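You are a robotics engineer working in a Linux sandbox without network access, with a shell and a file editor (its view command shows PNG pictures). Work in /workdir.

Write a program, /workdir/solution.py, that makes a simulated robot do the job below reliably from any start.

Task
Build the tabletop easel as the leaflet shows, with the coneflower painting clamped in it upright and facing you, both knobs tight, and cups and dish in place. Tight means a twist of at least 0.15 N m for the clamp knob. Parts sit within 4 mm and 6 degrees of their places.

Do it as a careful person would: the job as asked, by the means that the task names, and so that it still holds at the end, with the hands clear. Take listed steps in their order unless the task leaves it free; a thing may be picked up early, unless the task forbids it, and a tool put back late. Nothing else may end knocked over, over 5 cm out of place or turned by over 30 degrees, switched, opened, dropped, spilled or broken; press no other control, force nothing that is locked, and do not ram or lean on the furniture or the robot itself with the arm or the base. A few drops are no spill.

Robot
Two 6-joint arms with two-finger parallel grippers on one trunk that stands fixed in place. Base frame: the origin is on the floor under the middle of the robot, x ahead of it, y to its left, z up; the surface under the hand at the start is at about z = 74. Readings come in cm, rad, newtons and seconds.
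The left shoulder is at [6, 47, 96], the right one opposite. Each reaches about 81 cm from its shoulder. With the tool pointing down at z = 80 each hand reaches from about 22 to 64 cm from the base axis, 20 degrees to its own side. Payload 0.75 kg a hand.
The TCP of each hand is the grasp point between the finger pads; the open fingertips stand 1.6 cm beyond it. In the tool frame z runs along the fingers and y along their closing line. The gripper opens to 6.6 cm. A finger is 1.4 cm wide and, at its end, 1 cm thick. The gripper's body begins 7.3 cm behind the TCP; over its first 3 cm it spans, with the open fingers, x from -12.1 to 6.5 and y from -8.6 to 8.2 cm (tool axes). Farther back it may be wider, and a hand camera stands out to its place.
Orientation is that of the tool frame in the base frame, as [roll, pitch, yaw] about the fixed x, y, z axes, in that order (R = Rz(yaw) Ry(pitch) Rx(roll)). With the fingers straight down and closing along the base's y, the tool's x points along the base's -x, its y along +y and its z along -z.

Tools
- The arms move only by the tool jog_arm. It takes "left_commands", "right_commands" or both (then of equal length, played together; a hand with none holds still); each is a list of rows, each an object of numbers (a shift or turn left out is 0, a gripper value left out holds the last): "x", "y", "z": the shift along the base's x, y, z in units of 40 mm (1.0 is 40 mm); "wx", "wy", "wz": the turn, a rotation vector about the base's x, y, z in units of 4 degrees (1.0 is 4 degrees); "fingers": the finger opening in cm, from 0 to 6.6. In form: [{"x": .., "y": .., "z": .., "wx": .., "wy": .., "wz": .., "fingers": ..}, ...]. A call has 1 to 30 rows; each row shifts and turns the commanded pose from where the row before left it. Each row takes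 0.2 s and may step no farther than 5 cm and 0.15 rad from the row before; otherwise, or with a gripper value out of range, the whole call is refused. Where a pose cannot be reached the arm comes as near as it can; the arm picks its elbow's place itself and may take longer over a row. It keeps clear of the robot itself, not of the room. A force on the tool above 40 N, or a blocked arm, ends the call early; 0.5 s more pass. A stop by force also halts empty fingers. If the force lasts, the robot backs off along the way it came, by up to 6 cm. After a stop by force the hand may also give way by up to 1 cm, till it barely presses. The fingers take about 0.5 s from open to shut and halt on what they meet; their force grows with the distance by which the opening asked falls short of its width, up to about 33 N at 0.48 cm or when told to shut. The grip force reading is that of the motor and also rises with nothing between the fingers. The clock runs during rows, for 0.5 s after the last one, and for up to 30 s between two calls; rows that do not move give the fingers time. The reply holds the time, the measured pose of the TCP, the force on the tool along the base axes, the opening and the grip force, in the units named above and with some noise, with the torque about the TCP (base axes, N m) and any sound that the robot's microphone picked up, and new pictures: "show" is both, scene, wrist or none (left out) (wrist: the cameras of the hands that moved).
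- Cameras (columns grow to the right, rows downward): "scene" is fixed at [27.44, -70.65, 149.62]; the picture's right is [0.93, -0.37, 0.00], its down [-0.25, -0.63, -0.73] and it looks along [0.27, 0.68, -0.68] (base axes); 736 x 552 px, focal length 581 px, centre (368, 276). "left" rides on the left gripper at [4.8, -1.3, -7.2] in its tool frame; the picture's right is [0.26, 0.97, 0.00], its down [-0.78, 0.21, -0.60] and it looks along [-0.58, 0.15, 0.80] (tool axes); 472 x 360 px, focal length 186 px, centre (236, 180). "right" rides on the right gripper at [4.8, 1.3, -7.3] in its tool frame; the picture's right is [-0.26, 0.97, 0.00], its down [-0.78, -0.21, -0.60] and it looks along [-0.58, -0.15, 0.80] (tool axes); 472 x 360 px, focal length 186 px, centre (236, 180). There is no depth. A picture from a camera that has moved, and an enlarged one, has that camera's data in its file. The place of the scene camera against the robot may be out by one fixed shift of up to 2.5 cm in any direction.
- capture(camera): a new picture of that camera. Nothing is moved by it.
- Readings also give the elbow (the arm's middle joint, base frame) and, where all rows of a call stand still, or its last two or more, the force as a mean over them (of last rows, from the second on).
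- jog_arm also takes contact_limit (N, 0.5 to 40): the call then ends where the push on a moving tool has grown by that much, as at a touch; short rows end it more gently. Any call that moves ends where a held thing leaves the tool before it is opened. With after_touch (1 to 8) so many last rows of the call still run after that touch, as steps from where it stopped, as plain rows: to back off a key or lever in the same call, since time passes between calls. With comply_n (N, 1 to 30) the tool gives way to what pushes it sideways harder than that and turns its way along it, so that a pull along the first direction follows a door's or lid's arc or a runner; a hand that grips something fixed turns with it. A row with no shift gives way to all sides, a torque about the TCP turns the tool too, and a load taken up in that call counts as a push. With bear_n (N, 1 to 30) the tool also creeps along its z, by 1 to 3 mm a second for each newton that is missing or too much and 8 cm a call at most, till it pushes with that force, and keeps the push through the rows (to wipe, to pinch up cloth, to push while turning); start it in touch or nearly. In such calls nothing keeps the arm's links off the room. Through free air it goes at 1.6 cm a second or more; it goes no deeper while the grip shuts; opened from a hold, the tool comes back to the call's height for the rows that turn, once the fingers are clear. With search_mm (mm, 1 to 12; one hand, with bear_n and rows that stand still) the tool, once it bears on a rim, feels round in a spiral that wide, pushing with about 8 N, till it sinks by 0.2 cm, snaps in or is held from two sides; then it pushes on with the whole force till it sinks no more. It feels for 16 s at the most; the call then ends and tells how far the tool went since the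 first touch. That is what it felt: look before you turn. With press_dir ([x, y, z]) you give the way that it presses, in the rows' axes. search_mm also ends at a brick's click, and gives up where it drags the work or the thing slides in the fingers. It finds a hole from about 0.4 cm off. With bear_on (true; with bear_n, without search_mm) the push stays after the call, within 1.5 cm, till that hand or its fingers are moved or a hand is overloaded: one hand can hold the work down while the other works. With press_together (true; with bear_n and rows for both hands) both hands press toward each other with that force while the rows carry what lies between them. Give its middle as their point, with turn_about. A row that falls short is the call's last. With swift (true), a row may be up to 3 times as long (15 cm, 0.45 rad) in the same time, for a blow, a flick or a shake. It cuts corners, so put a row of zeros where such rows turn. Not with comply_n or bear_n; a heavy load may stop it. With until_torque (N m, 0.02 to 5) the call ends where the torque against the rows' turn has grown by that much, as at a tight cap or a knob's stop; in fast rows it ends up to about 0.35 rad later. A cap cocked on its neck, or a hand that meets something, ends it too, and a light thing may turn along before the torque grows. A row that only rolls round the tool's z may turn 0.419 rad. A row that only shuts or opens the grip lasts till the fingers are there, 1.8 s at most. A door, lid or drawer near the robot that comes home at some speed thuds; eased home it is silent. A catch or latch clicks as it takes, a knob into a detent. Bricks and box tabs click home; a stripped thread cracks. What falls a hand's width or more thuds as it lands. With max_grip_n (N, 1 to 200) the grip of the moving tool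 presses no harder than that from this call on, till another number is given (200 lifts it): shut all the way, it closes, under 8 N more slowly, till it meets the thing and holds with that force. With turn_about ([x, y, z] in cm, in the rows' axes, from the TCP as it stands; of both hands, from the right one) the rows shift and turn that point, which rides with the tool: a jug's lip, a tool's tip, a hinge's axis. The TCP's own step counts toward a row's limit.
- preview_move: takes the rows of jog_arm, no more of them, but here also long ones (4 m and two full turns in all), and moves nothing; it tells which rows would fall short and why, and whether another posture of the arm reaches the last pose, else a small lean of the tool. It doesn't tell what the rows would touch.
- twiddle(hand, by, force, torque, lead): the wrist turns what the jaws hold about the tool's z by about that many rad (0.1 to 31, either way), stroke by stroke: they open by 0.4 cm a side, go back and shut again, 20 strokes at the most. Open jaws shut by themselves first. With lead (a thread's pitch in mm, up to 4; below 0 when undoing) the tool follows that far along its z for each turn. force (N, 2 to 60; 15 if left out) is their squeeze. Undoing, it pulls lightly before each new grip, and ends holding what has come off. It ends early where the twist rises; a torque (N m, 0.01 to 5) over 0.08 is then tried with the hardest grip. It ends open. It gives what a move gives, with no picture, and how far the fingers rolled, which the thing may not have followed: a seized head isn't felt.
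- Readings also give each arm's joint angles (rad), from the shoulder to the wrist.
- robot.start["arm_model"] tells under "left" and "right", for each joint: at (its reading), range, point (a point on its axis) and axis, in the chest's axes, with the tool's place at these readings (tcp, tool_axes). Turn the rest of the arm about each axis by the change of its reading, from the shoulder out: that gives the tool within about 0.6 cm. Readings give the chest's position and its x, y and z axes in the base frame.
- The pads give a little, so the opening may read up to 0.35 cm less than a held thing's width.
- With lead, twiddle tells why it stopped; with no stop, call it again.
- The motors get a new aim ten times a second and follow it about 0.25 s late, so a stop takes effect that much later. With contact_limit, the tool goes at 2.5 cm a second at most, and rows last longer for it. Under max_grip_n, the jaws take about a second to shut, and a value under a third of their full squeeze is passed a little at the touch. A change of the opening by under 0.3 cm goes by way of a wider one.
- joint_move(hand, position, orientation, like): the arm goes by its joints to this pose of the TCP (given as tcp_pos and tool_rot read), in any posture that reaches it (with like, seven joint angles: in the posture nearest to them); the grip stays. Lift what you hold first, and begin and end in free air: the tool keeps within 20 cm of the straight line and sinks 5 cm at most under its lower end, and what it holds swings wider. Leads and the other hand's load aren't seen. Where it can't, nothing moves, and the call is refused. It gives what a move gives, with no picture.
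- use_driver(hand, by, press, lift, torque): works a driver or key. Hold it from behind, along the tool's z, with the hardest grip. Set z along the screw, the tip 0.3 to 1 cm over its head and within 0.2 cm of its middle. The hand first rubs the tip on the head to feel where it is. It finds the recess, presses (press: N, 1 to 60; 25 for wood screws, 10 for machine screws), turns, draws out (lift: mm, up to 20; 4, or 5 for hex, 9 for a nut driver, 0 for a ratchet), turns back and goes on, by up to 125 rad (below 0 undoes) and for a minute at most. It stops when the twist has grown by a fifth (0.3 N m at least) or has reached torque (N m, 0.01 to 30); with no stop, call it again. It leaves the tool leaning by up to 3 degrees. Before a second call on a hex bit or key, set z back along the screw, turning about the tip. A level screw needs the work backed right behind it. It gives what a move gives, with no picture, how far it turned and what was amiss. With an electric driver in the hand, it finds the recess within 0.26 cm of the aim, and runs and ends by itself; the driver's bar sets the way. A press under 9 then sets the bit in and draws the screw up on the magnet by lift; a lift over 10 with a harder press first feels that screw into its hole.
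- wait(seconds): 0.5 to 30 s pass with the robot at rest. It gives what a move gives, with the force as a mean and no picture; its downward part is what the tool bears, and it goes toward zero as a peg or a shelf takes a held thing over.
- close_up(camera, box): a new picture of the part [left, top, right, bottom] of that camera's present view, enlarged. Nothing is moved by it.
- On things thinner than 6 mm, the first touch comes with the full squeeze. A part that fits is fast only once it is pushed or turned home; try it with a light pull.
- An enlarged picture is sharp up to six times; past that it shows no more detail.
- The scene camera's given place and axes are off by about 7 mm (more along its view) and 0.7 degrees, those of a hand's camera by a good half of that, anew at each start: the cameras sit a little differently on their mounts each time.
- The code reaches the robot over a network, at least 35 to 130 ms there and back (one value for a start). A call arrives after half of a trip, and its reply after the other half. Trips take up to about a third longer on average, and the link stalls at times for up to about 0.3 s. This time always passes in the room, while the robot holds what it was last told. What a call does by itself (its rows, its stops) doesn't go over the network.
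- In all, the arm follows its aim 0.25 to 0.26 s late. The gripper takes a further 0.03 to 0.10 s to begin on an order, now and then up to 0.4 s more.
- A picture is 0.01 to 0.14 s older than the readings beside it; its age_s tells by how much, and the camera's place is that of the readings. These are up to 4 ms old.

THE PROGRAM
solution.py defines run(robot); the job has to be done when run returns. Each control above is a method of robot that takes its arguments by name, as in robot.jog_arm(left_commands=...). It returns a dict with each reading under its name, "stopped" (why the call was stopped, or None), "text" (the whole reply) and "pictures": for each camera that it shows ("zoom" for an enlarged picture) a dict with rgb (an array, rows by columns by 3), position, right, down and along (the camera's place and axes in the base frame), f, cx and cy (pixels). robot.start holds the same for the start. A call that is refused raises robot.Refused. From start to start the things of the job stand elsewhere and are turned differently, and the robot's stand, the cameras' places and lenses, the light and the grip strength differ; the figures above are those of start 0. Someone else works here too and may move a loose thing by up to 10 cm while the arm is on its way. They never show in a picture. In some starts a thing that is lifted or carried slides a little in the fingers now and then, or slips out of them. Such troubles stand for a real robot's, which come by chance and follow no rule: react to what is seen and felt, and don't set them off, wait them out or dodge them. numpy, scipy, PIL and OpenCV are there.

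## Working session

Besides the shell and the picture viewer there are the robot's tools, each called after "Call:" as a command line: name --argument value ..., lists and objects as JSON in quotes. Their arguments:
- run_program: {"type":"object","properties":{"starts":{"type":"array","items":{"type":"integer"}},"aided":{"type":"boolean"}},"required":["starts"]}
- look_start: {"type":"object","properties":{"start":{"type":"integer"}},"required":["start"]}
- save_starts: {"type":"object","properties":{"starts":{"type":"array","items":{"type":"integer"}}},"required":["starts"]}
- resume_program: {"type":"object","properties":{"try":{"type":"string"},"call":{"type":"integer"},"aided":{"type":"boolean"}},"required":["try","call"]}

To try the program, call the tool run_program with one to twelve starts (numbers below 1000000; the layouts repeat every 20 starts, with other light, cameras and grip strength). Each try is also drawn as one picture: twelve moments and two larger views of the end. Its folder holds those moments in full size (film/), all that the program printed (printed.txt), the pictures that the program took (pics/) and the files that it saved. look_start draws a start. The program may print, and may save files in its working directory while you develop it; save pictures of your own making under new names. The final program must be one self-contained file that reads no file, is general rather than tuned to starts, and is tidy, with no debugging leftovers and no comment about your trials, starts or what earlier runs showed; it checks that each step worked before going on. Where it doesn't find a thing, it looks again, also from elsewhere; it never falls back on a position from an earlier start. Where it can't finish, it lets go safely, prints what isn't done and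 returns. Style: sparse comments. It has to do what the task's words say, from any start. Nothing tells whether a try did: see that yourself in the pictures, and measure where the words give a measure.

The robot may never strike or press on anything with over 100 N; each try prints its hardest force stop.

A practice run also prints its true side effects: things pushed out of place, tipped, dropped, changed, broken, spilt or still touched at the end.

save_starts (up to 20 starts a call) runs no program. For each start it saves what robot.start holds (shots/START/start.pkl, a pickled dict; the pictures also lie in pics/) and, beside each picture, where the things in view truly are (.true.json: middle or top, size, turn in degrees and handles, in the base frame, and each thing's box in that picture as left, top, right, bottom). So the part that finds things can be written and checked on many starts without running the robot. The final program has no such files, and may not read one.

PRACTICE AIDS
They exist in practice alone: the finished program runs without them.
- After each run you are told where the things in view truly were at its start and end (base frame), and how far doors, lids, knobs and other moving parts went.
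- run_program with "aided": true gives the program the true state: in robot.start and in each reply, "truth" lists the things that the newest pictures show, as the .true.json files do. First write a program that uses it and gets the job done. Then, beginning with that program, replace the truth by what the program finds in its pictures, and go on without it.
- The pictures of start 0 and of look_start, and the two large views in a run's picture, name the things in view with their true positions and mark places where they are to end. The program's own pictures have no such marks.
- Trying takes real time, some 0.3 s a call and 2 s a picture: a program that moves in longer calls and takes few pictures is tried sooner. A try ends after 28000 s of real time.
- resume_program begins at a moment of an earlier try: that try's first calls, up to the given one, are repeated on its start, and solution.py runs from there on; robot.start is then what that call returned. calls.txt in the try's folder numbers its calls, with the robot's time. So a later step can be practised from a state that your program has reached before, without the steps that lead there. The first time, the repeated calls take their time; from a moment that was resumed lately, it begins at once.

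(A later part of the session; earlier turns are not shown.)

```bash
cd /workdir; cat src/a_geom.py src/b_parts.py
```

```text
"""Builds the tabletop easel. Lengths are in cm, poses are 4 x 4 matrices in a world tied to the board."""
import itertools

import cv2
import numpy as np
from numpy.linalg import inv, norm
from scipy.sparse.csgraph import dijkstra
from scipy.spatial import ConvexHull
from scipy.spatial.transform import Rotation

X, Y, Z = np.eye(3)
EYE = np.eye(4)
DEG = np.pi / 180
RANDOM = np.random.default_rng(0)
cv2.setNumThreads(1)


class Mishap(Exception):
    """A step did not work out and has to be tried again."""


# ---------------------------------------------------------------- geometry

def unit(v):
    return np.asarray(v, float) / (norm(v, axis=-1, keepdims=True) + 1e-12)


def skew(v):
    return np.cross(np.eye(3), np.asarray(v, float)[..., None, :])


def rot(vec):
    angle = norm(vec, axis=-1)[..., None, None]
    k = skew(vec) / (angle + 1e-12)
    return np.eye(3) + np.sin(angle) * k + (1 - np.cos(angle)) * k @ k


def rotvec(R):
    return Rotation.from_matrix(R[:3, :3]).as_rotvec()


def pose(p=(0, 0, 0), R=np.eye(3)):
    T = np.zeros(np.broadcast_shapes(np.shape(p)[:-1], R.shape[:-2]) + (4, 4))
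    T[..., :3, :3], T[..., :3, 3], T[..., 3, 3] = R, p, 1
    return T


def shift(x=0.0, y=0.0, z=0.0):
    return pose(np.stack(np.broadcast_arrays(x, y, z), -1))


def turn(axis, degrees, about=np.zeros(3)):
    R = rot(unit(axis) * np.asarray(degrees)[..., None] * DEG)
    return pose(about - R @ np.asarray(about, float), R)


def facing(z, y):
    """The rotation with this z axis and its y axis as near as can be to y."""
    z = unit(z)
    x = unit(np.cross(y, z))
    return np.stack(np.broadcast_arrays(x, np.cross(z, x), z), -1)


def nudge(six):
    return pose(six[..., :3], rot(six[..., 3:]))


def offset(T):
    return np.r_[T[:3, 3], rotvec(T)]


def apply(T, points):
    points = np.asarray(points, float)
    return points @ T[..., :3, :3].swapaxes(-1, -2) + (T[..., None, :3, 3] if points.ndim > 1 else T[..., :3, 3])


def adjoint(T):
    A = np.zeros((6, 6))
    A[:3, :3] = A[3:, 3:] = T[:3, :3]
    A[:3, 3:] = skew(T[:3, 3]) @ T[:3, :3]
    return A


def apart(A, B):
    """Distance and angle in degrees between two poses."""
    cosine = (np.sum(A[..., :3, :3] * B[..., :3, :3], (-1, -2)) - 1) / 2
    return norm(A[..., :3, 3] - B[..., :3, 3], axis=-1), np.arccos(np.clip(cosine, -1, 1)) / DEG


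def between(a, b):
    return np.arccos(np.clip(np.sum(unit(a) * unit(b), -1), -1, 1)) / DEG


def blend(A, B, t):
    return A @ nudge(offset(inv(A) @ B) * np.asarray(t)[..., None])


def swing(a, b):
    """The smallest rotation that takes direction a to direction b."""
    return rot(unit(np.cross(a, b) + 1e-9 * np.cross(a, (0.6, 0.8, 0.1))) * between(a, b)[..., None] * DEG)


def heading(T):
    return np.arctan2(T[1, 0] - T[0, 1], T[0, 0] + T[1, 1]) / DEG


def box(xs, ys, zs):
    return np.array(list(itertools.product(xs, ys, zs)), float)


def prism(outline, zs):
    return np.array([(x, y, z) for x, y in outline for z in zs], float)


def lathe(profile, x=0.0, y=0.0, sides=24):
    angles = np.arange(sides) * 2 * np.pi / sides
    grow = 2 / (1 + np.cos(np.pi / sides))
    return np.array([(x + grow * r * np.cos(a), y + grow * r * np.sin(a), z) for r, z in profile for a in angles])


def octagon(hx, hy, cut):
    return [(sx * x, sy * y) for sx in (-1, 1) for sy in (-1, 1) for x, y in ((hx, hy - cut), (hx - cut, hy))]


class Convex:
    def __init__(self, corners):
        hull = ConvexHull(corners)
        self.corners = corners[hull.vertices]
        planes = hull.equations[np.unique(hull.equations.round(5) + 0.0, axis=0, return_index=True)[1]]
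        self.n, self.d = planes[:, :3], planes[:, 3]
        self.centre, self.half = (corners.min(0) + corners.max(0)) / 2, np.ptp(corners, axis=0) / 2
        self.radius = norm(corners - self.centre, axis=1).max()
        self.round = self.half[0] if len(planes) > 12 and np.isclose(*self.half[:2]) else 0.0
        edges = {}
        for i, (face, others) in enumerate(zip(hull.simplices, hull.neighbors)):
            for k, j in enumerate(others):
                n1, n2 = hull.equations[i, :3], hull.equations[j, :3]
                if n1 @ n2 < 0.9999:
                    edges[tuple(sorted(np.delete(face, k)))] = n1, n2
        self.edges = [(corners[a], corners[b], *edges[a, b]) for a, b in sorted(edges)]

    def depth(self, points):
        """Negative inside; outside, no more than the true distance."""
        return (points @ self.n.T + self.d).max(-1)

    def distance(self, points):
        """From the box or the cylinder that holds this solid."""
        out = np.abs(points - self.centre) - self.half + (self.round, self.round, 0)
        flat = np.hypot(*np.maximum(out[:, :2], 0).T) + np.minimum(out[:, :2].max(1), 0) - self.round
        return np.hypot(np.maximum(flat, 0), np.maximum(out[:, 2], 0)) + np.minimum(np.maximum(flat, out[:, 2]), 0)

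    def span(self, eye, rays):
        """Where the rays eye + t * ray enter and leave."""
        rate = rays @ self.n.T
        t = -(self.n @ eye + self.d) / np.where(np.abs(rate) < 1e-9, 1e-9, rate)
        return np.where(rate <= -1e-9, t, -np.inf).max(1), np.where(rate > -1e-9, t, np.inf).min(1)

    def balls(self):
        """Rows of centre and radius that fill the solid, and its corners."""
        r = self.half.min()
        grid = box(*(np.linspace(r - h, h - r, int(np.ceil(2 * (h - r) / max(1.5 * r, 1.3))) + 1) for h in self.half))
        corners = box(*[(-1, 1)] * 3) * (self.half - np.array((0.3, 0.3, 0)) * self.round)
        return np.vstack([np.c_[grid + self.centre, np.full(len(grid), r)], np.c_[corners + self.centre, np.zeros(8)]])


class Shape:
    """Convex solids less convex holes, with points along the edges that a camera may see."""

    def __init__(self, solids, holes=(), step=0.15, blur=0.02, keep=None):
        self.blur = blur
        self.solids, self.holes = [Convex(c) for c in solids], [Convex(c) for c in holes]
        self.corners = np.vstack([s.corners for s in self.solids])
        self.centre = (self.corners.min(0) + self.corners.max(0)) / 2
        self.radius = norm(self.corners - self.centre, axis=1).max()
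        if step:
            self.trace_edges(step, keep)

    def trace_edges(self, step, keep):
        rows = []
        for piece in self.solids + self.holes:
            for a, b, n1, n2 in piece.edges:
                soft = n1 @ n2 > 0.6
                if not (soft and piece in self.holes):
                    count = int(norm(b - a) / step + 0.437) or 1
                    points = a + np.outer((np.arange(count) + 0.5) / count, b - a)
                    rows.append(np.c_[points, np.tile(np.r_[unit(b - a), n1, n2, soft], (count, 1))])
        rows = np.vstack(rows)
        P, along, n1 = rows[:, :3], rows[:, 3:6], rows[:, 6:9]
        ring = np.arange(12) * np.pi / 6 + 0.13
        filled = np.mean([self.inside(P + 0.02 * (np.cos(a) * n1 + np.sin(a) * np.cross(along, n1))) for a in ring], 0)
        rows = rows[np.where(rows[:, 12] > 0, filled < 0.55, np.abs(filled - 0.5) > 0.1) & (filled > 0) & (filled < 1)]
        rows = rows[keep(rows[:, :3])] if keep else rows
        self.P, self.along, self.n1, self.n2 = np.split(rows[:, :12], 4, axis=1)
        self.soft = rows[:, 12] > 0

    def balls(self):
        return np.vstack([s.balls() for s in self.solids])

    def inside(self, points):
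        hit = np.any([s.depth(points) < 0 for s in self.solids], 0)
        for hole in self.holes:
            hit &= hole.depth(points) > 0
        return hit

    def hides(self, eye, points):
        """Which points lie behind this shape as seen from eye (all in the shape's frame)."""
        rays = points - eye
        length = norm(rays, axis=1)
        rays = rays / length[:, None]
        hidden = np.zeros(len(points), bool)
        for solid in self.solids:
            to = solid.centre - eye
            near = np.flatnonzero(~hidden & (to @ to - (rays @ to) ** 2 < solid.radius ** 2))
            if len(near):
                t0, t1 = solid.span(eye, rays[near])
                t0, t1 = np.maximum(t0, 0.3), np.minimum(t1, length[near] - 0.01)
                near, t0, t1 = near[t1 > t0], t0[t1 > t0], t1[t1 > t0]
                through = t1 - t0
                for hole in self.holes if len(near) else ():
                    h0, h1 = hole.span(eye, rays[near])
                    through -= np.maximum(np.minimum(h1, t1) - np.maximum(h0, t0), 0)
                hidden[near] = through > 0.02
        return hidden


class Body:
    """A frame that may carry a shape and ride on a parent."""

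    def __init__(self, name, shape=None, local=EYE, parent=None):
        self.name, self.shape, self.local, self.parent = name, shape, local, parent

    @property
    def T(self):
        return self.local if self.parent is None else self.parent.T @ self.local

    @property
    def centre(self):
        return apply(self.T, self.shape.centre)

    def chain(self):
        return [self] + (self.parent.chain() if self.parent else [])

    def attach(self, parent):
        self.local, self.parent = (self.T if parent is None else inv(parent.T) @ self.T), parent

    def basis(self):
        """The twists, in its own axes, of its uncertain coordinates."""
        return np.eye(6)

    def move(self, step):
        self.local = self.local @ nudge(step)


def clearance(centres, radii, bodies, cap=3.0):
    """For each set of balls, how near it comes to the bodies."""
    flat, radii = centres.reshape(-1, 3), np.broadcast_to(radii, centres.shape[:-1]).ravel()
    gaps = np.full(len(flat), cap)
    if len(flat):
        low, high = (flat - radii[:, None] - cap).T.copy(), (flat + radii[:, None] + cap).T.copy()
        lowest, highest = low.min(1), high.max(1)
        for body in bodies:
            T = body.T
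            corners = apply(T, body.shape.corners)
            a, b = corners.min(0), corners.max(0)
            if np.all(a < highest) and np.all(b > lowest):
                near = np.flatnonzero((low[2] < b[2]) & (high[1] > a[1]) & (low[1] < b[1]) & (high[0] > a[0])
                                      & (low[0] < b[0]) & (high[2] > a[2]))
                local = (flat[near] - T[:3, 3]) @ T[:3, :3]
                for solid in body.shape.solids if len(near) else ():
                    gaps[near] = np.minimum(gaps[near], solid.distance(local) - radii[near])
    return gaps.reshape(centres.shape[:-1]).min(-1)


def hidden(eye, points, bodies):
    covered, rays = np.zeros(len(points), bool), unit(points - eye)
    for body in bodies:
        T = body.T
        to = apply(T, body.shape.centre) - eye
        near = np.flatnonzero(~covered & (to @ to - np.maximum(rays @ to, 0) ** 2 < body.shape.radius ** 2))
        if len(near):
            covered[near] = body.shape.hides((eye - T[:3, 3]) @ T[:3, :3], (points[near] - T[:3, 3]) @ T[:3, :3])
    return covered


# ---------------------------------------------------------------- what is known how well

def spread(cm, degrees):
    """A pose covariance from one or three figures each for shift and turn."""
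    return np.diag(np.r_[np.broadcast_to(cm, 3), np.broadcast_to(degrees, 3) * DEG] ** 2)


class Belief:
    """The joint covariance of all uncertain bodies: the arms' errors, the cameras' mounts and the parts."""

    def __init__(self):
        self.slots, self.P = {}, np.zeros((0, 0))

    def forget(self, body, cov, frame=None):
        if body not in self.slots:
            self.slots[body] = slice(len(self.P), len(self.P) + len(cov))
            self.P = np.pad(self.P, (0, len(cov)))
        self.P[self.slots[body]] = self.P[:, self.slots[body]] = 0
        self.loosen(body, cov, frame)

    def loosen(self, body, cov, frame=None):
        """Adds cov, given in the body's own axes or in those of a frame."""
        if frame is not None:
            to_body = adjoint(inv(body.T) @ frame)
            cov = to_body @ cov @ to_body.T
        self.P[self.slots[body], self.slots[body]] += cov

    def rates(self, body, other, frame):
        """How the body moves against the other, as a twist in frame, with each coordinate."""
        rates, back = np.zeros((6, len(self.P))), inv(frame)
        mine, theirs = body.chain(), other.chain() if other else []
        for link in set(mine) ^ set(theirs):
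            if link in self.slots:
                rates[:, self.slots[link]] = (1 if link in mine else -1) * adjoint(back @ link.T) @ link.basis()
        return rates

    def doubt(self, body, other, frame):
        rates = self.rates(body, other, frame)
        return np.sqrt(np.diag(rates @ self.P @ rates.T))

    def move(self, step):
        for body, slot in self.slots.items():
            if step[slot].any():
                body.move(step[slot])

    def save(self):
        return self.P.copy(), [(body, dict(vars(body))) for body in self.slots]

    def restore(self, saved):
        self.P = saved[0].copy()
        for body, state in saved[1]:
            vars(body).update(state)


# ---------------------------------------------------------------- the kit and the gripper
# Each part has x towards the easel's back, y to its left and z up, as it sits in the finished easel.

TABLE_Z, BOARD_Z = 74.0, 75.1
PLATE, SPAN, LEAN = 1.75, 5.5, 12.0
SOCKET, SHAFT, STUD, PEG_HOLE = 4.15, 23.3, 25.4, 6.5
FRAME = shift(2.09, 0, PLATE) @ turn(Y, LEAN)
SIDES = (1, -1)


def socket_block(hx, hy, y):
    top = apply(FRAME, box((-hx, hx), (y - hy, y + hy), (SOCKET,)))
    return np.vstack([top, top - np.outer(top[:, 2] - PLATE, FRAME[:3, 2] / FRAME[2, 2])])


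def bar(xs, zs, half=8.8):
    return box(xs, (-half, half), zs)


def slots():
    return [box((-0.77, 0.77), (s * SPAN - 1.07, s * SPAN + 1.07), (0, 1.6)) for s in SIDES]


RESTS = ([box((-9.5, -2.5), (y - 0.39, y + 0.39), (0, 1.4)) for y in (28.72, 36.72)]
         + [box((x - 0.39, x + 0.39), (13.4, 21.4), (0, 0.8)) for x in (-10, 5)]
         + [box((-3.9, -1.72), (y - 0.39, y + 0.39), (0, 1.2)) for y in (-16, -31)]
         + [box((11.7, 13.5), (s * 3.5 - 0.9, s * 3.5 + 0.9), (0, 2.2)) for s in SIDES])
SHAPES = {
    'board': Shape([box((-16.5, 16.5), (-42, 42), (TABLE_Z - BOARD_Z, 0))], step=0.4, blur=0.2),
    'rests': Shape(RESTS, [lathe([(0.33, 0.5), (0.33, 2.2)], 12.6, s * 3.5) for s in SIDES], blur=0.05),
    'base': Shape([box((-9.65, 9.65), (-10.5, 10.5), (0, PLATE))] + [socket_block(1.49, 1.785, s * SPAN) for s in SIDES],
                  [socket_block(0.727, 1.025, s * SPAN) for s in SIDES]
                  + [lathe([(2.19, PLATE - 0.7), (2.19, PLATE)], -6.365, s * 7.21) for s in SIDES]
                  + [bar((-8.65, -4.08), (PLATE - 0.7, PLATE), 3.39)]),
    'upright': Shape([np.vstack([prism(octagon(0.7, 1.0, 0.12), (0.1, SHAFT - 0.1)), prism(octagon(0.6, 0.9, 0.07), (0, SHAFT))]),
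                      lathe([(0.285, SHAFT), (0.285, STUD)], sides=12)],
                     [apply(shift(z=PEG_HOLE) @ turn(Y, 90), lathe([(0.33, -0.7), (0.33, 0.7)], sides=16))], step=0.1),
    'peg': Shape([lathe([(0.62, 0), (0.7, 0.08), (0.7, 1.42), (0.62, 1.5)]),
                  lathe([(0.17, -2), (0.285, -1.82), (0.285, 0)], sides=16)], step=0.06),
    'ledge': Shape([bar((-3.6, 1.5), (0, 1.6)), bar((-3.6, -3.15), (1.6, 2.28)), bar((-1.9, -1.45), (1.6, 2.28))], slots()),
    'painting': Shape([bar((-0.2, 0.2), (0, 11), 8)]),
    'clamp': Shape([bar((-1.9, 1.5), (0, 1.6)), bar((-1.9, -1.45), (-0.7, 0))], slots()),
    'rail': Shape([bar((-1.2, 1.2), (0, 1.2), 7.5)], [lathe([(0.39, 0), (0.39, 1.2)], 0, s * SPAN, 16) for s in SIDES]),
    'knob': Shape([lathe([(1.25, 0.42), (1.34, 0.52), (1.34, 1.5), (1.25, 1.6)]), lathe([(0.75, 0), (0.75, 0.42)])],
                  [lathe([(0.32, 0), (0.32, 1.6)], sides=16)], step=0.1, blur=0.04),
    'cup': Shape([lathe([(1.9, 0), (2.1, 0.2), (2.1, 3.6)])], [lathe([(1.95, 0.3), (1.95, 3.6)])], blur=0.05),
    'dish': Shape([np.vstack([prism(octagon(2.2, 3.3, 0.3), (0.15, 1.72)), prism(octagon(2.05, 3.15, 0.25), (0,))])],
                  [box((-1.9, 1.9), (-3, 3), (0.3, 1.72))], blur=0.08),
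}


def tip_shape(side):
    """The edges of a finger that the hand's own camera sees."""
    wedge = np.vstack([box((-0.21, 0.815), (0.02, 0.08), (1.56,)), box((-2.51, 2.07), (0.636, 3.13), (-5,))])
    window = np.vstack([box((0.173,), (0.188, 0.932), (-0.265,)), box((-1.5, 1.136), (0.633, 3.133), (-5,))])

    def telling(P):
        inner = side * P[:, 1] < 0.04 + 0.094 * (1.56 - P[:, 2])
        near = P[:, 0] > 0.77 + 0.191 * (1.56 - P[:, 2])
        return (P[:, 2] > np.where(P[:, 0] < 0.17, -4.6, np.where(inner, -3.2, -2))) & (inner | near)

    return Shape([wedge * (1, side, 1)], [window * (1, side, 1)], step=0.08, keep=telling)


def finger_section(back):
    return box((-0.25 - 0.36 * back, 0.85 + 0.2 * back + 0.9 * (back > 6)),
               (0.08 * min(back, 6.5), min(0.1 + 0.47 * back, 3.2)), (1.6 - back,))


def gripper_shape(side):
    return Shape([box((-2.3, 2.3), (-8.6, 8.6), (-10, -7.3)), box((-3.1, 3.1), (-3.9, 3.9), (-17, -7.8)),
                  box((-12.1, -3), (-2.3, 2.3), (-14, -7.6)), box((3, 6.5), (-2.7 * side, 0.1 * side), (-10, -7.4)),
                  box((-2.7, 2.7), (-2.7, 2.7), (-23, -17))], step=None)


CUTS = (0, 0.7, 1.5, 2.6, 4, 5.6, 7.2)
TIPS = {s: tip_shape(s) for s in SIDES}
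FINGERS = {s: Shape([np.vstack([finger_section(a), finger_section(b)]) * (1, s, 1) for a, b in zip(CUTS, CUTS[1:])], step=None)
           for s in SIDES}
FINGER_BALLS = np.array([(*corner, 0) for back in CUTS for corner in finger_section(back)]
                        + [(*finger_section(b).mean(0), 0.2 * b) for b in (1.1, 2, 3.2, 4.7, 6.4)])
WRIST_BALLS = np.array([(0, 0, -20, 4.6)])
FOREARM_BALLS = np.array([(x, 0, 0, 4.8) for x in range(2, 30, 5)])
UPPER_ARM = Shape([box((-3, 7), (-4, 4), (0, 33))], step=None)
FOREARM = Shape([box((-3, 17), (-4.3, 4.3), (-3, 3)), box((17, 32), (-3.4, 3.4), (-2.8, 2.8))], step=None)
MOUNTS = {1: nudge(np.array((4.8, -1.3, -7.33, -0.5445, -0.4177, 1.2643))),
          -1: nudge(np.array((4.8, 1.3, -7.33, -0.4497, -0.5806, 1.759)))}
TRUNK = Shape([box((-30, 18), (-62, 62), (0, 84.5)), box((-30, -4), (-32, 32), (84, 160))], step=None)
ROOM = Shape([box((-20.7, 46), (-70, 70), (-9, TABLE_Z - BOARD_Z)), box((-60, 46), (72, 90), (-9, 90)),
              box((26, 46), (-70, 70), (44, 90))], step=None)
LEAFLET = Shape([box((0, 4), (10, 55), (0, 30))], step=None)
LEAFLET_POSE = shift(22.3, 0, TABLE_Z - BOARD_Z) @ turn(Y, 18)
```

```bash
cd /workdir; cat src/c_vision.py src/f_bench.py devtail.py exp1.py
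```

```text
# ---------------------------------------------------------------- fitting shapes to pictures

SLACK = spread(0.015, 0.1)


def stated_pose(picture):
    u, _, vt = np.linalg.svd(np.array([picture['right'], picture['down'], picture['along']], float).T)
    return pose(picture['position'], u @ vt)


class View:
    """A picture, the body that its camera rides on and the bodies of the robot that may be in the way."""

    def __init__(self, picture, camera, screens=()):
        self.camera, self.screens, self.f = camera, list(screens), picture['f']
        self.c = np.array([picture['cx'], picture['cy']]) - 0.5
        self.rgb = np.asarray(picture['rgb'], np.float32)
        self.size = np.array(self.rgb.shape[1::-1])
        self.tone = cv2.GaussianBlur(16 * np.sqrt(self.rgb + 4), (0, 0), 0.6)
        self.maps = {}

    def freeze(self):
        """Keeps the picture usable after the arms have moved."""
        self.camera = Body('camera', local=self.camera.T)
        self.screens = [Body(b.name, b.shape, b.T) for b in self.screens]
        return self

    def pixels(self, local):
        return self.f * local[..., :2] / np.maximum(local[..., 2:], 0.1) + self.c

    def project(self, points):
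        return self.pixels(apply(inv(self.camera.T), points))

    def within(self, uv, margin=2):
        return np.all((uv > margin) & (uv < self.size - 1 - margin), -1)

    def rays(self, uv):
        flat = (np.asarray(uv, float) - self.c) / self.f
        return np.concatenate([flat, np.ones_like(flat[..., :1])], -1) @ self.camera.T[:3, :3].T

    def on_level(self, uv, z):
        eye, rays = self.camera.T[:3, 3], self.rays(uv)
        return eye + rays * (z - eye[2]) / np.minimum(rays[..., 2:], -1e-3)

    def sample(self, image, uv):
        flat = np.asarray(uv, np.float32).reshape(-1, 2)
        padded = np.vstack([flat, np.zeros((1024 - len(flat) % 1024, 2), np.float32)]).reshape(-1, 1024, 2)
        values = cv2.remap(image, padded, None, cv2.INTER_LINEAR, borderMode=cv2.BORDER_REPLICATE)
        return values.reshape(-1, *image.shape[2:])[:len(flat)].reshape(*uv.shape[:-1], *image.shape[2:])

    def crossings(self, uv, normal, reach):
        """Offsets and strengths of the picture's edges along each normal."""
        steps = np.arange(-reach - 2, reach + 3)
        lines = uv[:, None] + steps[:, None] * normal[:, None]
        side = (normal[:, ::-1] * (1, -1))[:, None]
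        strips = self.sample(self.tone, np.array([lines + k * side for k in (-2, -1, 0, 1, 2)]))
        mean = strips.mean(0)
        slope = norm(mean[:, 2:] - mean[:, :-2], axis=-1) / 2
        askew = norm(strips[3, :, 1:-1] - strips[1, :, 1:-1], axis=-1) / 2
        a, b, c = slope[:, :-2], slope[:, 1:-1], slope[:, 2:]
        peak = (b > a) & (b >= c) & (askew[:, 1:-1] < 0.5 * b + 1.5) & self.within(lines[:, 2:-2], 1)
        strength = np.where(peak, b ** 2 / (b ** 2 + 5.0 ** 2) * (1 + 0.1 * np.log1p(b)) / 1.4, 0)
        where = steps[2:-2] + 0.5 * (a - c) / np.minimum(a - 2 * b + c, -1e-6) * peak
        best = np.argsort(-strength, axis=1)[:, :3 + reach // 3]
        return np.take_along_axis(where, best, 1), np.take_along_axis(strength, best, 1)

    def edge_maps(self, level):
        """For each of eight directions, the edges with that normal, in a picture shrunk 2 ** level times."""
        if level not in self.maps:
            if level:
                layers = [cv2.resize(m, None, fx=0.5, fy=0.5, interpolation=cv2.INTER_AREA) for m in self.edge_maps(level - 1)[0]]
            else:
                dx, dy = (cv2.Sobel(self.tone, -1, *d) / 8 for d in ((1, 0), (0, 1)))
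                xx, xy, yy = (cv2.GaussianBlur(cv2.transform(a * b, np.ones((1, 3))), (0, 0), 0.8)
                              for a, b in ((dx, dx), (dx, dy), (dy, dy)))
                power = np.hypot(xx - yy, 2 * xy) + np.float32(1e-6)
                cos, sin, strength = (xx - yy) / power, 2 * xy / power, power / (power + 16)
                layers = [0.5 + float(np.cos(a) / 2) * cos + float(np.sin(a) / 2) * sin for a in np.arange(8) * np.pi / 4]
                layers = [strength * (m * m * m) ** 2 for m in layers]
            cross = cv2.getStructuringElement(cv2.MORPH_CROSS, (3, 3))
            layers = np.array([cv2.dilate(m, cross) for m in layers])
            soft = np.array([cv2.GaussianBlur(m, (0, 0), 0.8) for m in layers])
            self.maps[level] = layers, soft - 0.6 * soft.mean(0)
        return self.maps[level]

    def edge_score(self, uv, normal, level):
        maps = self.edge_maps(level)[1]
        bins = np.rint(np.arctan2(normal[..., 1], normal[..., 0]) * 8 / np.pi).astype(int) % 8
        at = ((uv + 0.5) / 2 ** level).astype(int)
        u, v = np.clip(at[..., 0], 0, maps.shape[2] - 1), np.clip(at[..., 1], 0, maps.shape[1] - 1)
        return maps[bins, v, u] * ((u == at[..., 0]) & (v == at[..., 1]))


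class Outline:
    """The edge points of a body that a view shows."""

    def __init__(self, view, body, blockers, gap=5, most=260):
        self.view, self.body = view, body
        shape, T = body.shape, inv(view.camera.T) @ body.T
        sight = shape.P - inv(T)[:3, 3]
        local = apply(T, shape.P)
        rim = np.sum(sight * shape.n1, 1) * np.sum(sight * shape.n2, 1) < 0
        self.index = np.flatnonzero((local[:, 2] > 1) & view.within(view.pixels(local)) & (rim | ~shape.soft))
        if len(self.index):
            self.update()
            gap = max(gap, 0.012 * view.f * shape.radius / np.median(self.depth))
            cells = np.c_[self.uv // gap, np.arctan2(*self.normal.T) % np.pi // 0.8, self.depth // 1.5].astype(int)
            index = self.index[np.unique(cells @ (1, 1000, 10 ** 6, 10 ** 7), return_index=True)[1]]
            others = [b for b in blockers if b is not body]
            index = index[~hidden(view.camera.T[:3, 3], apply(body.T, shape.P[index]), view.screens + [body] + others)]
            self.index = RANDOM.permutation(index)[:most]
        self.update()

    def update(self):
        """Pixels, normals, and how the pixels move with a twist about the body's centre."""
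        shape, view = self.body.shape, self.view
        T, P = inv(view.camera.T) @ self.body.T, shape.P[self.index]
        local = apply(T, P)
        self.uv, self.depth = view.pixels(local), local[:, 2]
        by_point = (T[:2, :3] - (local[:, :2] / local[:, 2:])[:, :, None] * T[2, :3]) * (view.f / self.depth)[:, None, None]
        self.normal = unit(np.einsum('nij,nj->ni', by_point, shape.along[self.index])[:, ::-1] * (1, -1))
        self.rates = np.concatenate([by_point, np.cross((P - shape.centre)[:, None], by_point)], 2)

    def links(self, belief):
        return belief.rates(self.body, self.view.camera, self.body.T @ pose(self.body.shape.centre))


def fit(belief, views, bodies, blockers, least=0.45):
    """Moves all that is uncertain until the bodies' edges lie on those in the pictures, or else leaves it be.
    Returns the share of edge points that match, and their number."""
    def outlines(gap, most):
        found = [Outline(v, b, blockers, gap, most) for v in views for b in bodies]
        return [o for o in found if len(o.index) > 3]

    saved, P = belief.save(), belief.P
    sets = outlines(5, 260)
    if not sets:
        return 0.0, 0
    drift, wander = coarse_step(belief, sets)
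    belief.move(drift)
    for reach in (7, 4, 2) if wander > 1.5 else (4, 2):
        sets = (outlines(5, 260) or sets) if wander > 4 and reach != 4 else sets
        for o in sets:
            o.update()
        B = np.array([o.links(belief) for o in sets])
        owner = np.concatenate([np.full(len(o.index), k) for k, o in enumerate(sets)])
        first = np.flatnonzero(np.diff(owner, prepend=-1))
        J = np.vstack([np.einsum('ni,nij->nj', o.normal, o.rates) for o in sets])
        where, strength = map(np.vstack, zip(*(o.view.crossings(o.uv, o.normal, reach) for o in sets)))
        noise = np.concatenate([1 + (o.body.shape.blur * o.view.f / o.depth) ** 2 for o in sets])
        used = np.flatnonzero(np.abs(B).max((0, 1)) > 0)
        B, twist = B[:, :, used], np.zeros((len(sets), 6))
        for width in np.geomspace(reach / 2, max(reach / 4, 0.6), 6):
            error = where - np.sum(J * twist[owner], 1, keepdims=True)
            pull = strength * np.exp(-0.5 * (error / width) ** 2)
            aim = (pull * where).sum(1) / (pull.sum(1) + 1e-9)
            weighted = J * (pull.sum(1) / (pull.sum(1) + 0.15) / (noise + width ** 2) / 2)[:, None]
            own = np.add.reduceat(weighted[:, :, None] * J[:, None], first)
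            ease = inv(np.eye(6) + own @ SLACK)
            own, pulls = ease @ own, ease @ np.add.reduceat(weighted * aim[:, None], first)[..., None]
            info = (B.swapaxes(1, 2) @ own @ B).sum(0)
            gain = P[:, used] @ inv(np.eye(len(used)) + info @ P[np.ix_(used, used)])
            step = gain @ ((B.swapaxes(1, 2) @ pulls).sum(0)[:, 0] + info @ drift[used]) - drift
            twist = B @ step[used]
            twist = twist + (pulls - own @ twist[..., None])[..., 0] @ SLACK
        belief.move(step)
        drift += step
    share = np.mean((np.minimum(strength * 2, 1) * np.exp(-0.5 * error ** 2 / noise[:, None])).max(1))
    if share < least:
        belief.restore(saved)
    else:
        P = P - gain @ info @ P[used]
        belief.P = (P + P.T) / 2
    return share, len(owner)


def coarse_step(belief, sets):
    """A random search for the likely step that best lays the edges on the pictures' own; also its span in pixels."""
    root = np.linalg.cholesky(belief.P + 1e-10 * np.eye(len(belief.P)))
    thin = max(sum(len(o.index) for o in sets) // 300, 1)
    rates = [o.rates[::thin] @ (o.links(belief) @ root) for o in sets]
    flat = np.concatenate(rates).reshape(-1, len(root))
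    _, spans, ways = np.linalg.svd(flat.T @ flat / len(flat), hermitian=True)
    wander, ways = np.sqrt(spans.sum()), ways[spans > 0.4]
    rates, best = [(r @ ways.T).astype(np.float32) for r in rates], np.zeros((1, len(ways)))
    for scale in (1.3, 0.8, 0.45, 0.25, 0.12, 0.06):
        if wander * scale < 2 or not len(ways):
            break
        level = int(np.clip(np.log2(wander * scale / 3), 0, 3))
        tries = np.vstack([best, best[RANDOM.integers(len(best), size=500)] + scale * RANDOM.normal(size=(500, len(ways)))])
        score = sum(o.view.edge_score(o.uv[::thin] + np.tensordot(tries, r, (1, 2)), o.normal[::thin], level).sum(1)
                    for o, r in zip(sets, rates)) * 2 / len(flat)
        best = tries[np.argsort(0.002 * np.sum(tries ** 2, 1) - score)[:10]]
    return root @ ways.T @ best[0], wander


# ---------------------------------------------------------------- the bench and looking at it

class Bench:
    def __init__(self, robot):
        self.robot, self.belief = robot, Belief()
        self.trunk = Body('trunk', TRUNK)
        self.arms = [Arm(robot, self.belief, side, self.trunk) for side in SIDES]
        for arm, other in zip(self.arms, self.arms[::-1]):
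            arm.pair, arm.other = self.arms, other
        self.frame = robot.start['pictures']['scene']
        self.camera = Body('scene camera', local=stated_pose(self.frame), parent=self.trunk)
        self.belief.forget(self.trunk, spread((2.5, 2.5, 0.5), (0.2, 0.2, 1.2)))
        self.belief.forget(self.camera, spread(1.5, 0.8))
        self.board = Body('board', SHAPES['board'], shift(47, 0, BOARD_Z))
        self.rests = Body('rests', SHAPES['rests'], parent=self.board)
        self.fixed = [self.board, self.rests, Body('leaflet', LEAFLET, LEAFLET_POSE, self.board),
                      Body('room', ROOM, parent=self.board), self.trunk]
        self.parts, self.base = [], None

    def blockers(self):
        return self.fixed[:3] + self.parts

    def obstacles(self, arm, without=()):
        return self.fixed + arm.other.bodies + [p for p in self.parts if p is not arm.held and p not in without]

    def travel(self, arm, q, fingers=None):
        for _ in range(4):
            arm.follow(arm.route(q, self.obstacles(arm)), fingers=fingers)
            if np.abs(arm.q - q).max() < 0.08:
                return
        raise Mishap('the %s arm did not get to its place' % arm.name)

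    def park(self, arm):
        """Draws the arm back to where it is least in the scene camera's way."""
        if arm.home is None:
            homes = np.array([(yaw * arm.side, *fold) for yaw in (0, 0.3, -0.5, 0.7, -1.0, 1.2)
                              for fold in ((-1.0, 2.15, 0, 1.3, 0), (-1.1, 2.5, 0, 0.5, 0), (-0.6, 0.9, 0, 0.6, 0))])
            points = apply(self.board.T, box(np.arange(-18, 25, 6), np.arange(-42, 50, 6), (2, 20)))
            covered = [hidden(self.camera.T[:3, 3], points, arm.bodies_at(q)).mean() for q in homes]
            cost = covered + 0.002 * np.arange(len(homes)) + (arm.room(homes, OPEN, self.fixed) < 2.9)
            arm.home = homes[np.argmin(cost)]
        if norm(arm.q - arm.home) > 0.2:
            self.travel(arm, arm.home)

    def snap(self, arm=None, points=None, most=5.5):
        """A view from a hand's camera or else the scene's, enlarged round the points if there are any."""
        name, camera = (arm.name, arm.camera) if arm else ('scene', self.camera)
        screens = arm.fingers + arm.other.bodies if arm else self.arms[0].bodies + self.arms[1].bodies + [self.trunk]
        if points is not None:
            whole = self.robot.start['pictures'][name]
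            size, local = np.array(whole['rgb'].shape[1::-1]), apply(inv(camera.T), points)
            uv = np.clip(whole['f'] * local[:, :2] / np.maximum(local[:, 2:], 0.1) + size / 2, 0, size)
            share = max((np.ptp(uv, axis=0) / size).max() * 1.15, 1 / most)
            if share < 0.85:
                corner = np.clip((uv.min(0) + uv.max(0) - share * size) / 2, 0, (1 - share) * size)
                box_ = [int(v) for v in np.r_[corner, corner + share * size]]
                return View(self.robot.close_up(camera=name, box=box_)['pictures']['zoom'], camera, screens)
        return View(self.robot.capture(camera=name)['pictures'][name], camera, screens)

    def fit(self, views, bodies, least=0.45):
        return fit(self.belief, views, bodies, self.blockers(), least)

    def find_board(self, view):
        outlines = [Outline(view, body, [self.board], 8) for body in (self.board, self.rests)]
        shifts = box(np.arange(-14, 14.1, 0.7), np.arange(-20, 20.1, 0.7), (0,))
        score = sum(weight * view.edge_score(view.project(apply(o.body.T, o.body.shape.P[o.index]) + shifts[:, None]),
                                             o.normal, 2).mean(1) for o, weight in zip(outlines, (1, 0.3)))
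        self.board.local = pose(shifts[np.argmax(score)]) @ self.board.local
        return self.orient(view)

    def orient(self, view, without=()):
        """Places a view's camera by all that lies still in it."""
        still = [p for p in self.parts if p not in without and not isinstance(p.parent, Hand)]
        return self.fit([view], [self.board, self.rests] + still, 0.35)[0] >= 0.35

    def vantage(self, arm, points, distance, way=-Z, leeway_degrees=35):
        """Joint angles from which a hand's camera sees the points from about that distance along that way."""
        points = np.reshape(points, (-1, 3))
        sights = unit(unit(way) + RANDOM.normal(size=(700, 3)) * leeway_degrees * DEG / 2)
        ranges = distance * RANDOM.uniform(0.85, 1.25, 700)
        R = rot(sights * RANDOM.uniform(-np.pi, np.pi, (700, 1))) @ swing(unit((0, -0.3, 1)), sights)
        cameras = pose(points.mean(0) - sights * ranges[:, None], R)
        bodies = self.obstacles(arm)
        cost, q = arm.reach((cameras @ inv(arm.camera.local))[:, None], OPEN, bodies, 2.0)
        cost += 0.25 * norm((q[:, 0] - arm.q) * PACE, axis=1) + (between(sights, way) / leeway_degrees) ** 2
        best = [i for i in np.argsort(np.nan_to_num(cost, nan=np.inf))[:25] if np.isfinite(cost[i])]
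        if not best:
            raise Mishap('the %s hand has no place to look from' % arm.name)
        return q[min(best, key=lambda i: cost[i] + 4 * hidden(cameras[i, :3, 3], points, bodies).mean()), 0]

    def gauge_camera(self, arm):
        """Finds how the hand's camera sits, from the fingers at two openings."""
        for gap in (2.0, OPEN):
            arm.grip(gap)
            arm.send([{}])
            view = self.snap(arm)
            view.screens = arm.tips
            fit(self.belief, [view], arm.tips, [])


# ======== dev tail
import pickle as _pk, time as _time, glob as _glob, os as _os
_LOG=sys.stdout if globals().get('OFFLINE') else open('log.txt','w',buffering=1); _CALLS=[0,0.0]; _BENCH=[None]; _PIC={}
np.set_printoptions(precision=2,suppress=True,linewidth=200)
def log(*a): print('%d %.0f|'%tuple(_CALLS),*a,file=_LOG)
def _state(b):
    bodies=list(b.belief.slots); allb=bodies+[x for x in b.parts+[b.board] if x not in bodies]
    def ref(x): return None if x is None else allb.index(x)
    return dict(P=b.belief.P.astype(np.float64),slots=[(s.start,s.stop) for s in b.belief.slots.values()],
        bodies=[dict(name=x.name,local=x.local,parent=ref(x.parent),q=getattr(x,'q',None),trim=getattr(x,'trim',None),extra={k:v for k,v in vars(x).items() if isinstance(v,(int,float,str,bool,np.floating)) and k!='name'}) for x in allb],
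        parts=[ref(x) for x in b.parts],arms=[dict(aim=a.aim,home=a.home,gap=a.gap,held=ref(a.held)) for a in b.arms],call=_CALLS[0],
        extra={k:v for k,v in vars(b).items() if k in('done','stage')})
def _load(b,s):
    allb=list(b.belief.slots)[:8]
    for d in s['bodies'][8:]: allb.append(b.board if d['name']=='board' else Part(d['name']) if 'Part' in globals() else Body(d['name'],SHAPES[d['name']]))
    for x,d in zip(allb,s['bodies']):
        x.local=d['local']; x.parent=None if d['parent'] is None else allb[d['parent']]; vars(x).update(d['extra'])
        if d['q'] is not None: x.q=d['q']; x.trim=d['trim']; x.move(np.zeros(12))
    b.belief.slots={x:slice(*t) for x,t in zip(allb,s['slots'])}; b.belief.P=s['P'].copy(); b.parts=[allb[i] for i in s['parts']]
    b.base=next((p for p in b.parts if p.name=='base'),None); vars(b).update(s.get('extra',{}))
    for a,d in zip(b.arms,s['arms']):
        a.aim=d['aim']; a.home=d['home']; a.held=None if d['held'] is None else allb[d['held']]
        T=a.root@joint_frames(a.q)[6]; a.read({a.name+'_tcp_pos':T[:3,3],a.name+'_tool_rot':Rotation.from_matrix(T[:3,:3]).as_euler('xyz'),a.name+'_joint angles':np.insert(a.q*a.signs,2,0),a.name+'_finger_gap':d['gap'],a.name+'_force':[0,0,0]})
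    return allb
def checkpoint(tag):
    _pk.dump(_state(_BENCH[0]),open('ck_%s.pkl'%tag,'wb')); log('CHECKPOINT',tag,'cpu %.0f'%_time.process_time())
class _Robot:
    def __init__(s,r): s.r=r; s.start=r.start; s.Refused=r.Refused; s.truth=r.start.get('truth'); s.n=0; _os.makedirs('d',exist_ok=True)
    def __getattr__(s,name):
        def call(**k):
            o=getattr(s.r,name)(**k); _CALLS[0]+=1; _CALLS[1]=o.get('time_s',_CALLS[1]); s.last=o
            if o.get('truth'): s.truth=o['truth']
            if o.get('stopped'): log('STOP',o['stopped'][:200])
            t=o.get('text','')
            for w in ('sound','thud','click','crack'):
                if w in t: log('SOUND',[l for l in t.split('\n') if w in l][0][:150]); break
            for cam,p in (o.get('pictures') or {}).items():
                n=_CALLS[0]; p['call']=n; cv2.imwrite('d/%d.png'%n,np.asarray(p['rgb'])[...,::-1],[cv2.IMWRITE_PNG_COMPRESSION,1])
                st=_state(_BENCH[0]); st['P']=st['P']
                _pk.dump(dict(meta={a:b for a,b in p.items() if a!='rgb'},cam=k.get('camera',cam),state=st,truth=o.get('truth')),open('d/%d.pkl'%n,'wb'))
            return o
        return call
_vi=View.__init__
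def _vinit(s,p,*a,**k): _vi(s,p,*a,**k); s.call=p.get('call',0)
View.__init__=_vinit
_fit=fit
def fit(belief,views,bodies,blockers,least=0.45):
    T0=[b.T for b in bodies]; t=_time.process_time(); r=_fit(belief,views,bodies,blockers,least); b=bodies[-1]
    log('  fit',[v.call for v in views],'+'.join(x.name for x in bodies) if len(bodies)<4 else 'many','%.2f n%d'%r,'moved %.2f %.1f'%apart(T0[-1],b.T),'' if r[0]>=least else 'REJECT','%.2fs'%(_time.process_time()-t))
    if _BENCH[0] is not None and views and not globals().get('OFFLINE'):
        st=_state(_BENCH[0]); st['P']=None
        for v in views: _pk.dump(st,open('d/%d.after'%v.call,'wb'))
    return r
_bi=Bench.__init__
def _binit(s,r): _BENCH[0]=s; _bi(s,r)
Bench.__init__=_binit
def run(robot):
    robot=_Robot(robot); b=Bench(robot); tr=robot.start['truth']
    for a in b.arms: b.park(a)
    v=b.snap(); b.find_board(v)
    tb=[t for t in tr if t['name']=='easel board'][0]; TB=shift(*tb['centre'][:2],BOARD_Z)@turn(Z,tb['yaw']+90); log('board',offset(inv(TB)@b.board.T))
    t=[t for t in tr if t['name']=='easel base'][0]; b.base=Body('base',SHAPES['base'],b.board.T@inv(TB)@shift(*t['centre'][:2],BOARD_Z)@turn(Z,t['yaw']+90)); b.parts=[b.base]
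    b.belief.forget(b.base,spread((.3,.3,.03),(.1,.1,1)))
    for y in (-34,-11,12,36): b.orient(b.snap(None,apply(b.board.T,box((-16,22),(y-11,y+11),(0,)))))
    for a in b.arms:
        b.gauge_camera(a)
        for x,y in ((-3,8),(12,16),(-6,28),(8,36)):
            b.travel(a,b.vantage(a,apply(b.board.T,(x,y*a.side,0)),36)); b.orient(b.snap(a))
        log('err',a.hand.error/DEG,b.belief.doubt(a.hand,None,a.T)*[1,1,1,57,57,57])
        b.park(a)
    checkpoint('end')
```

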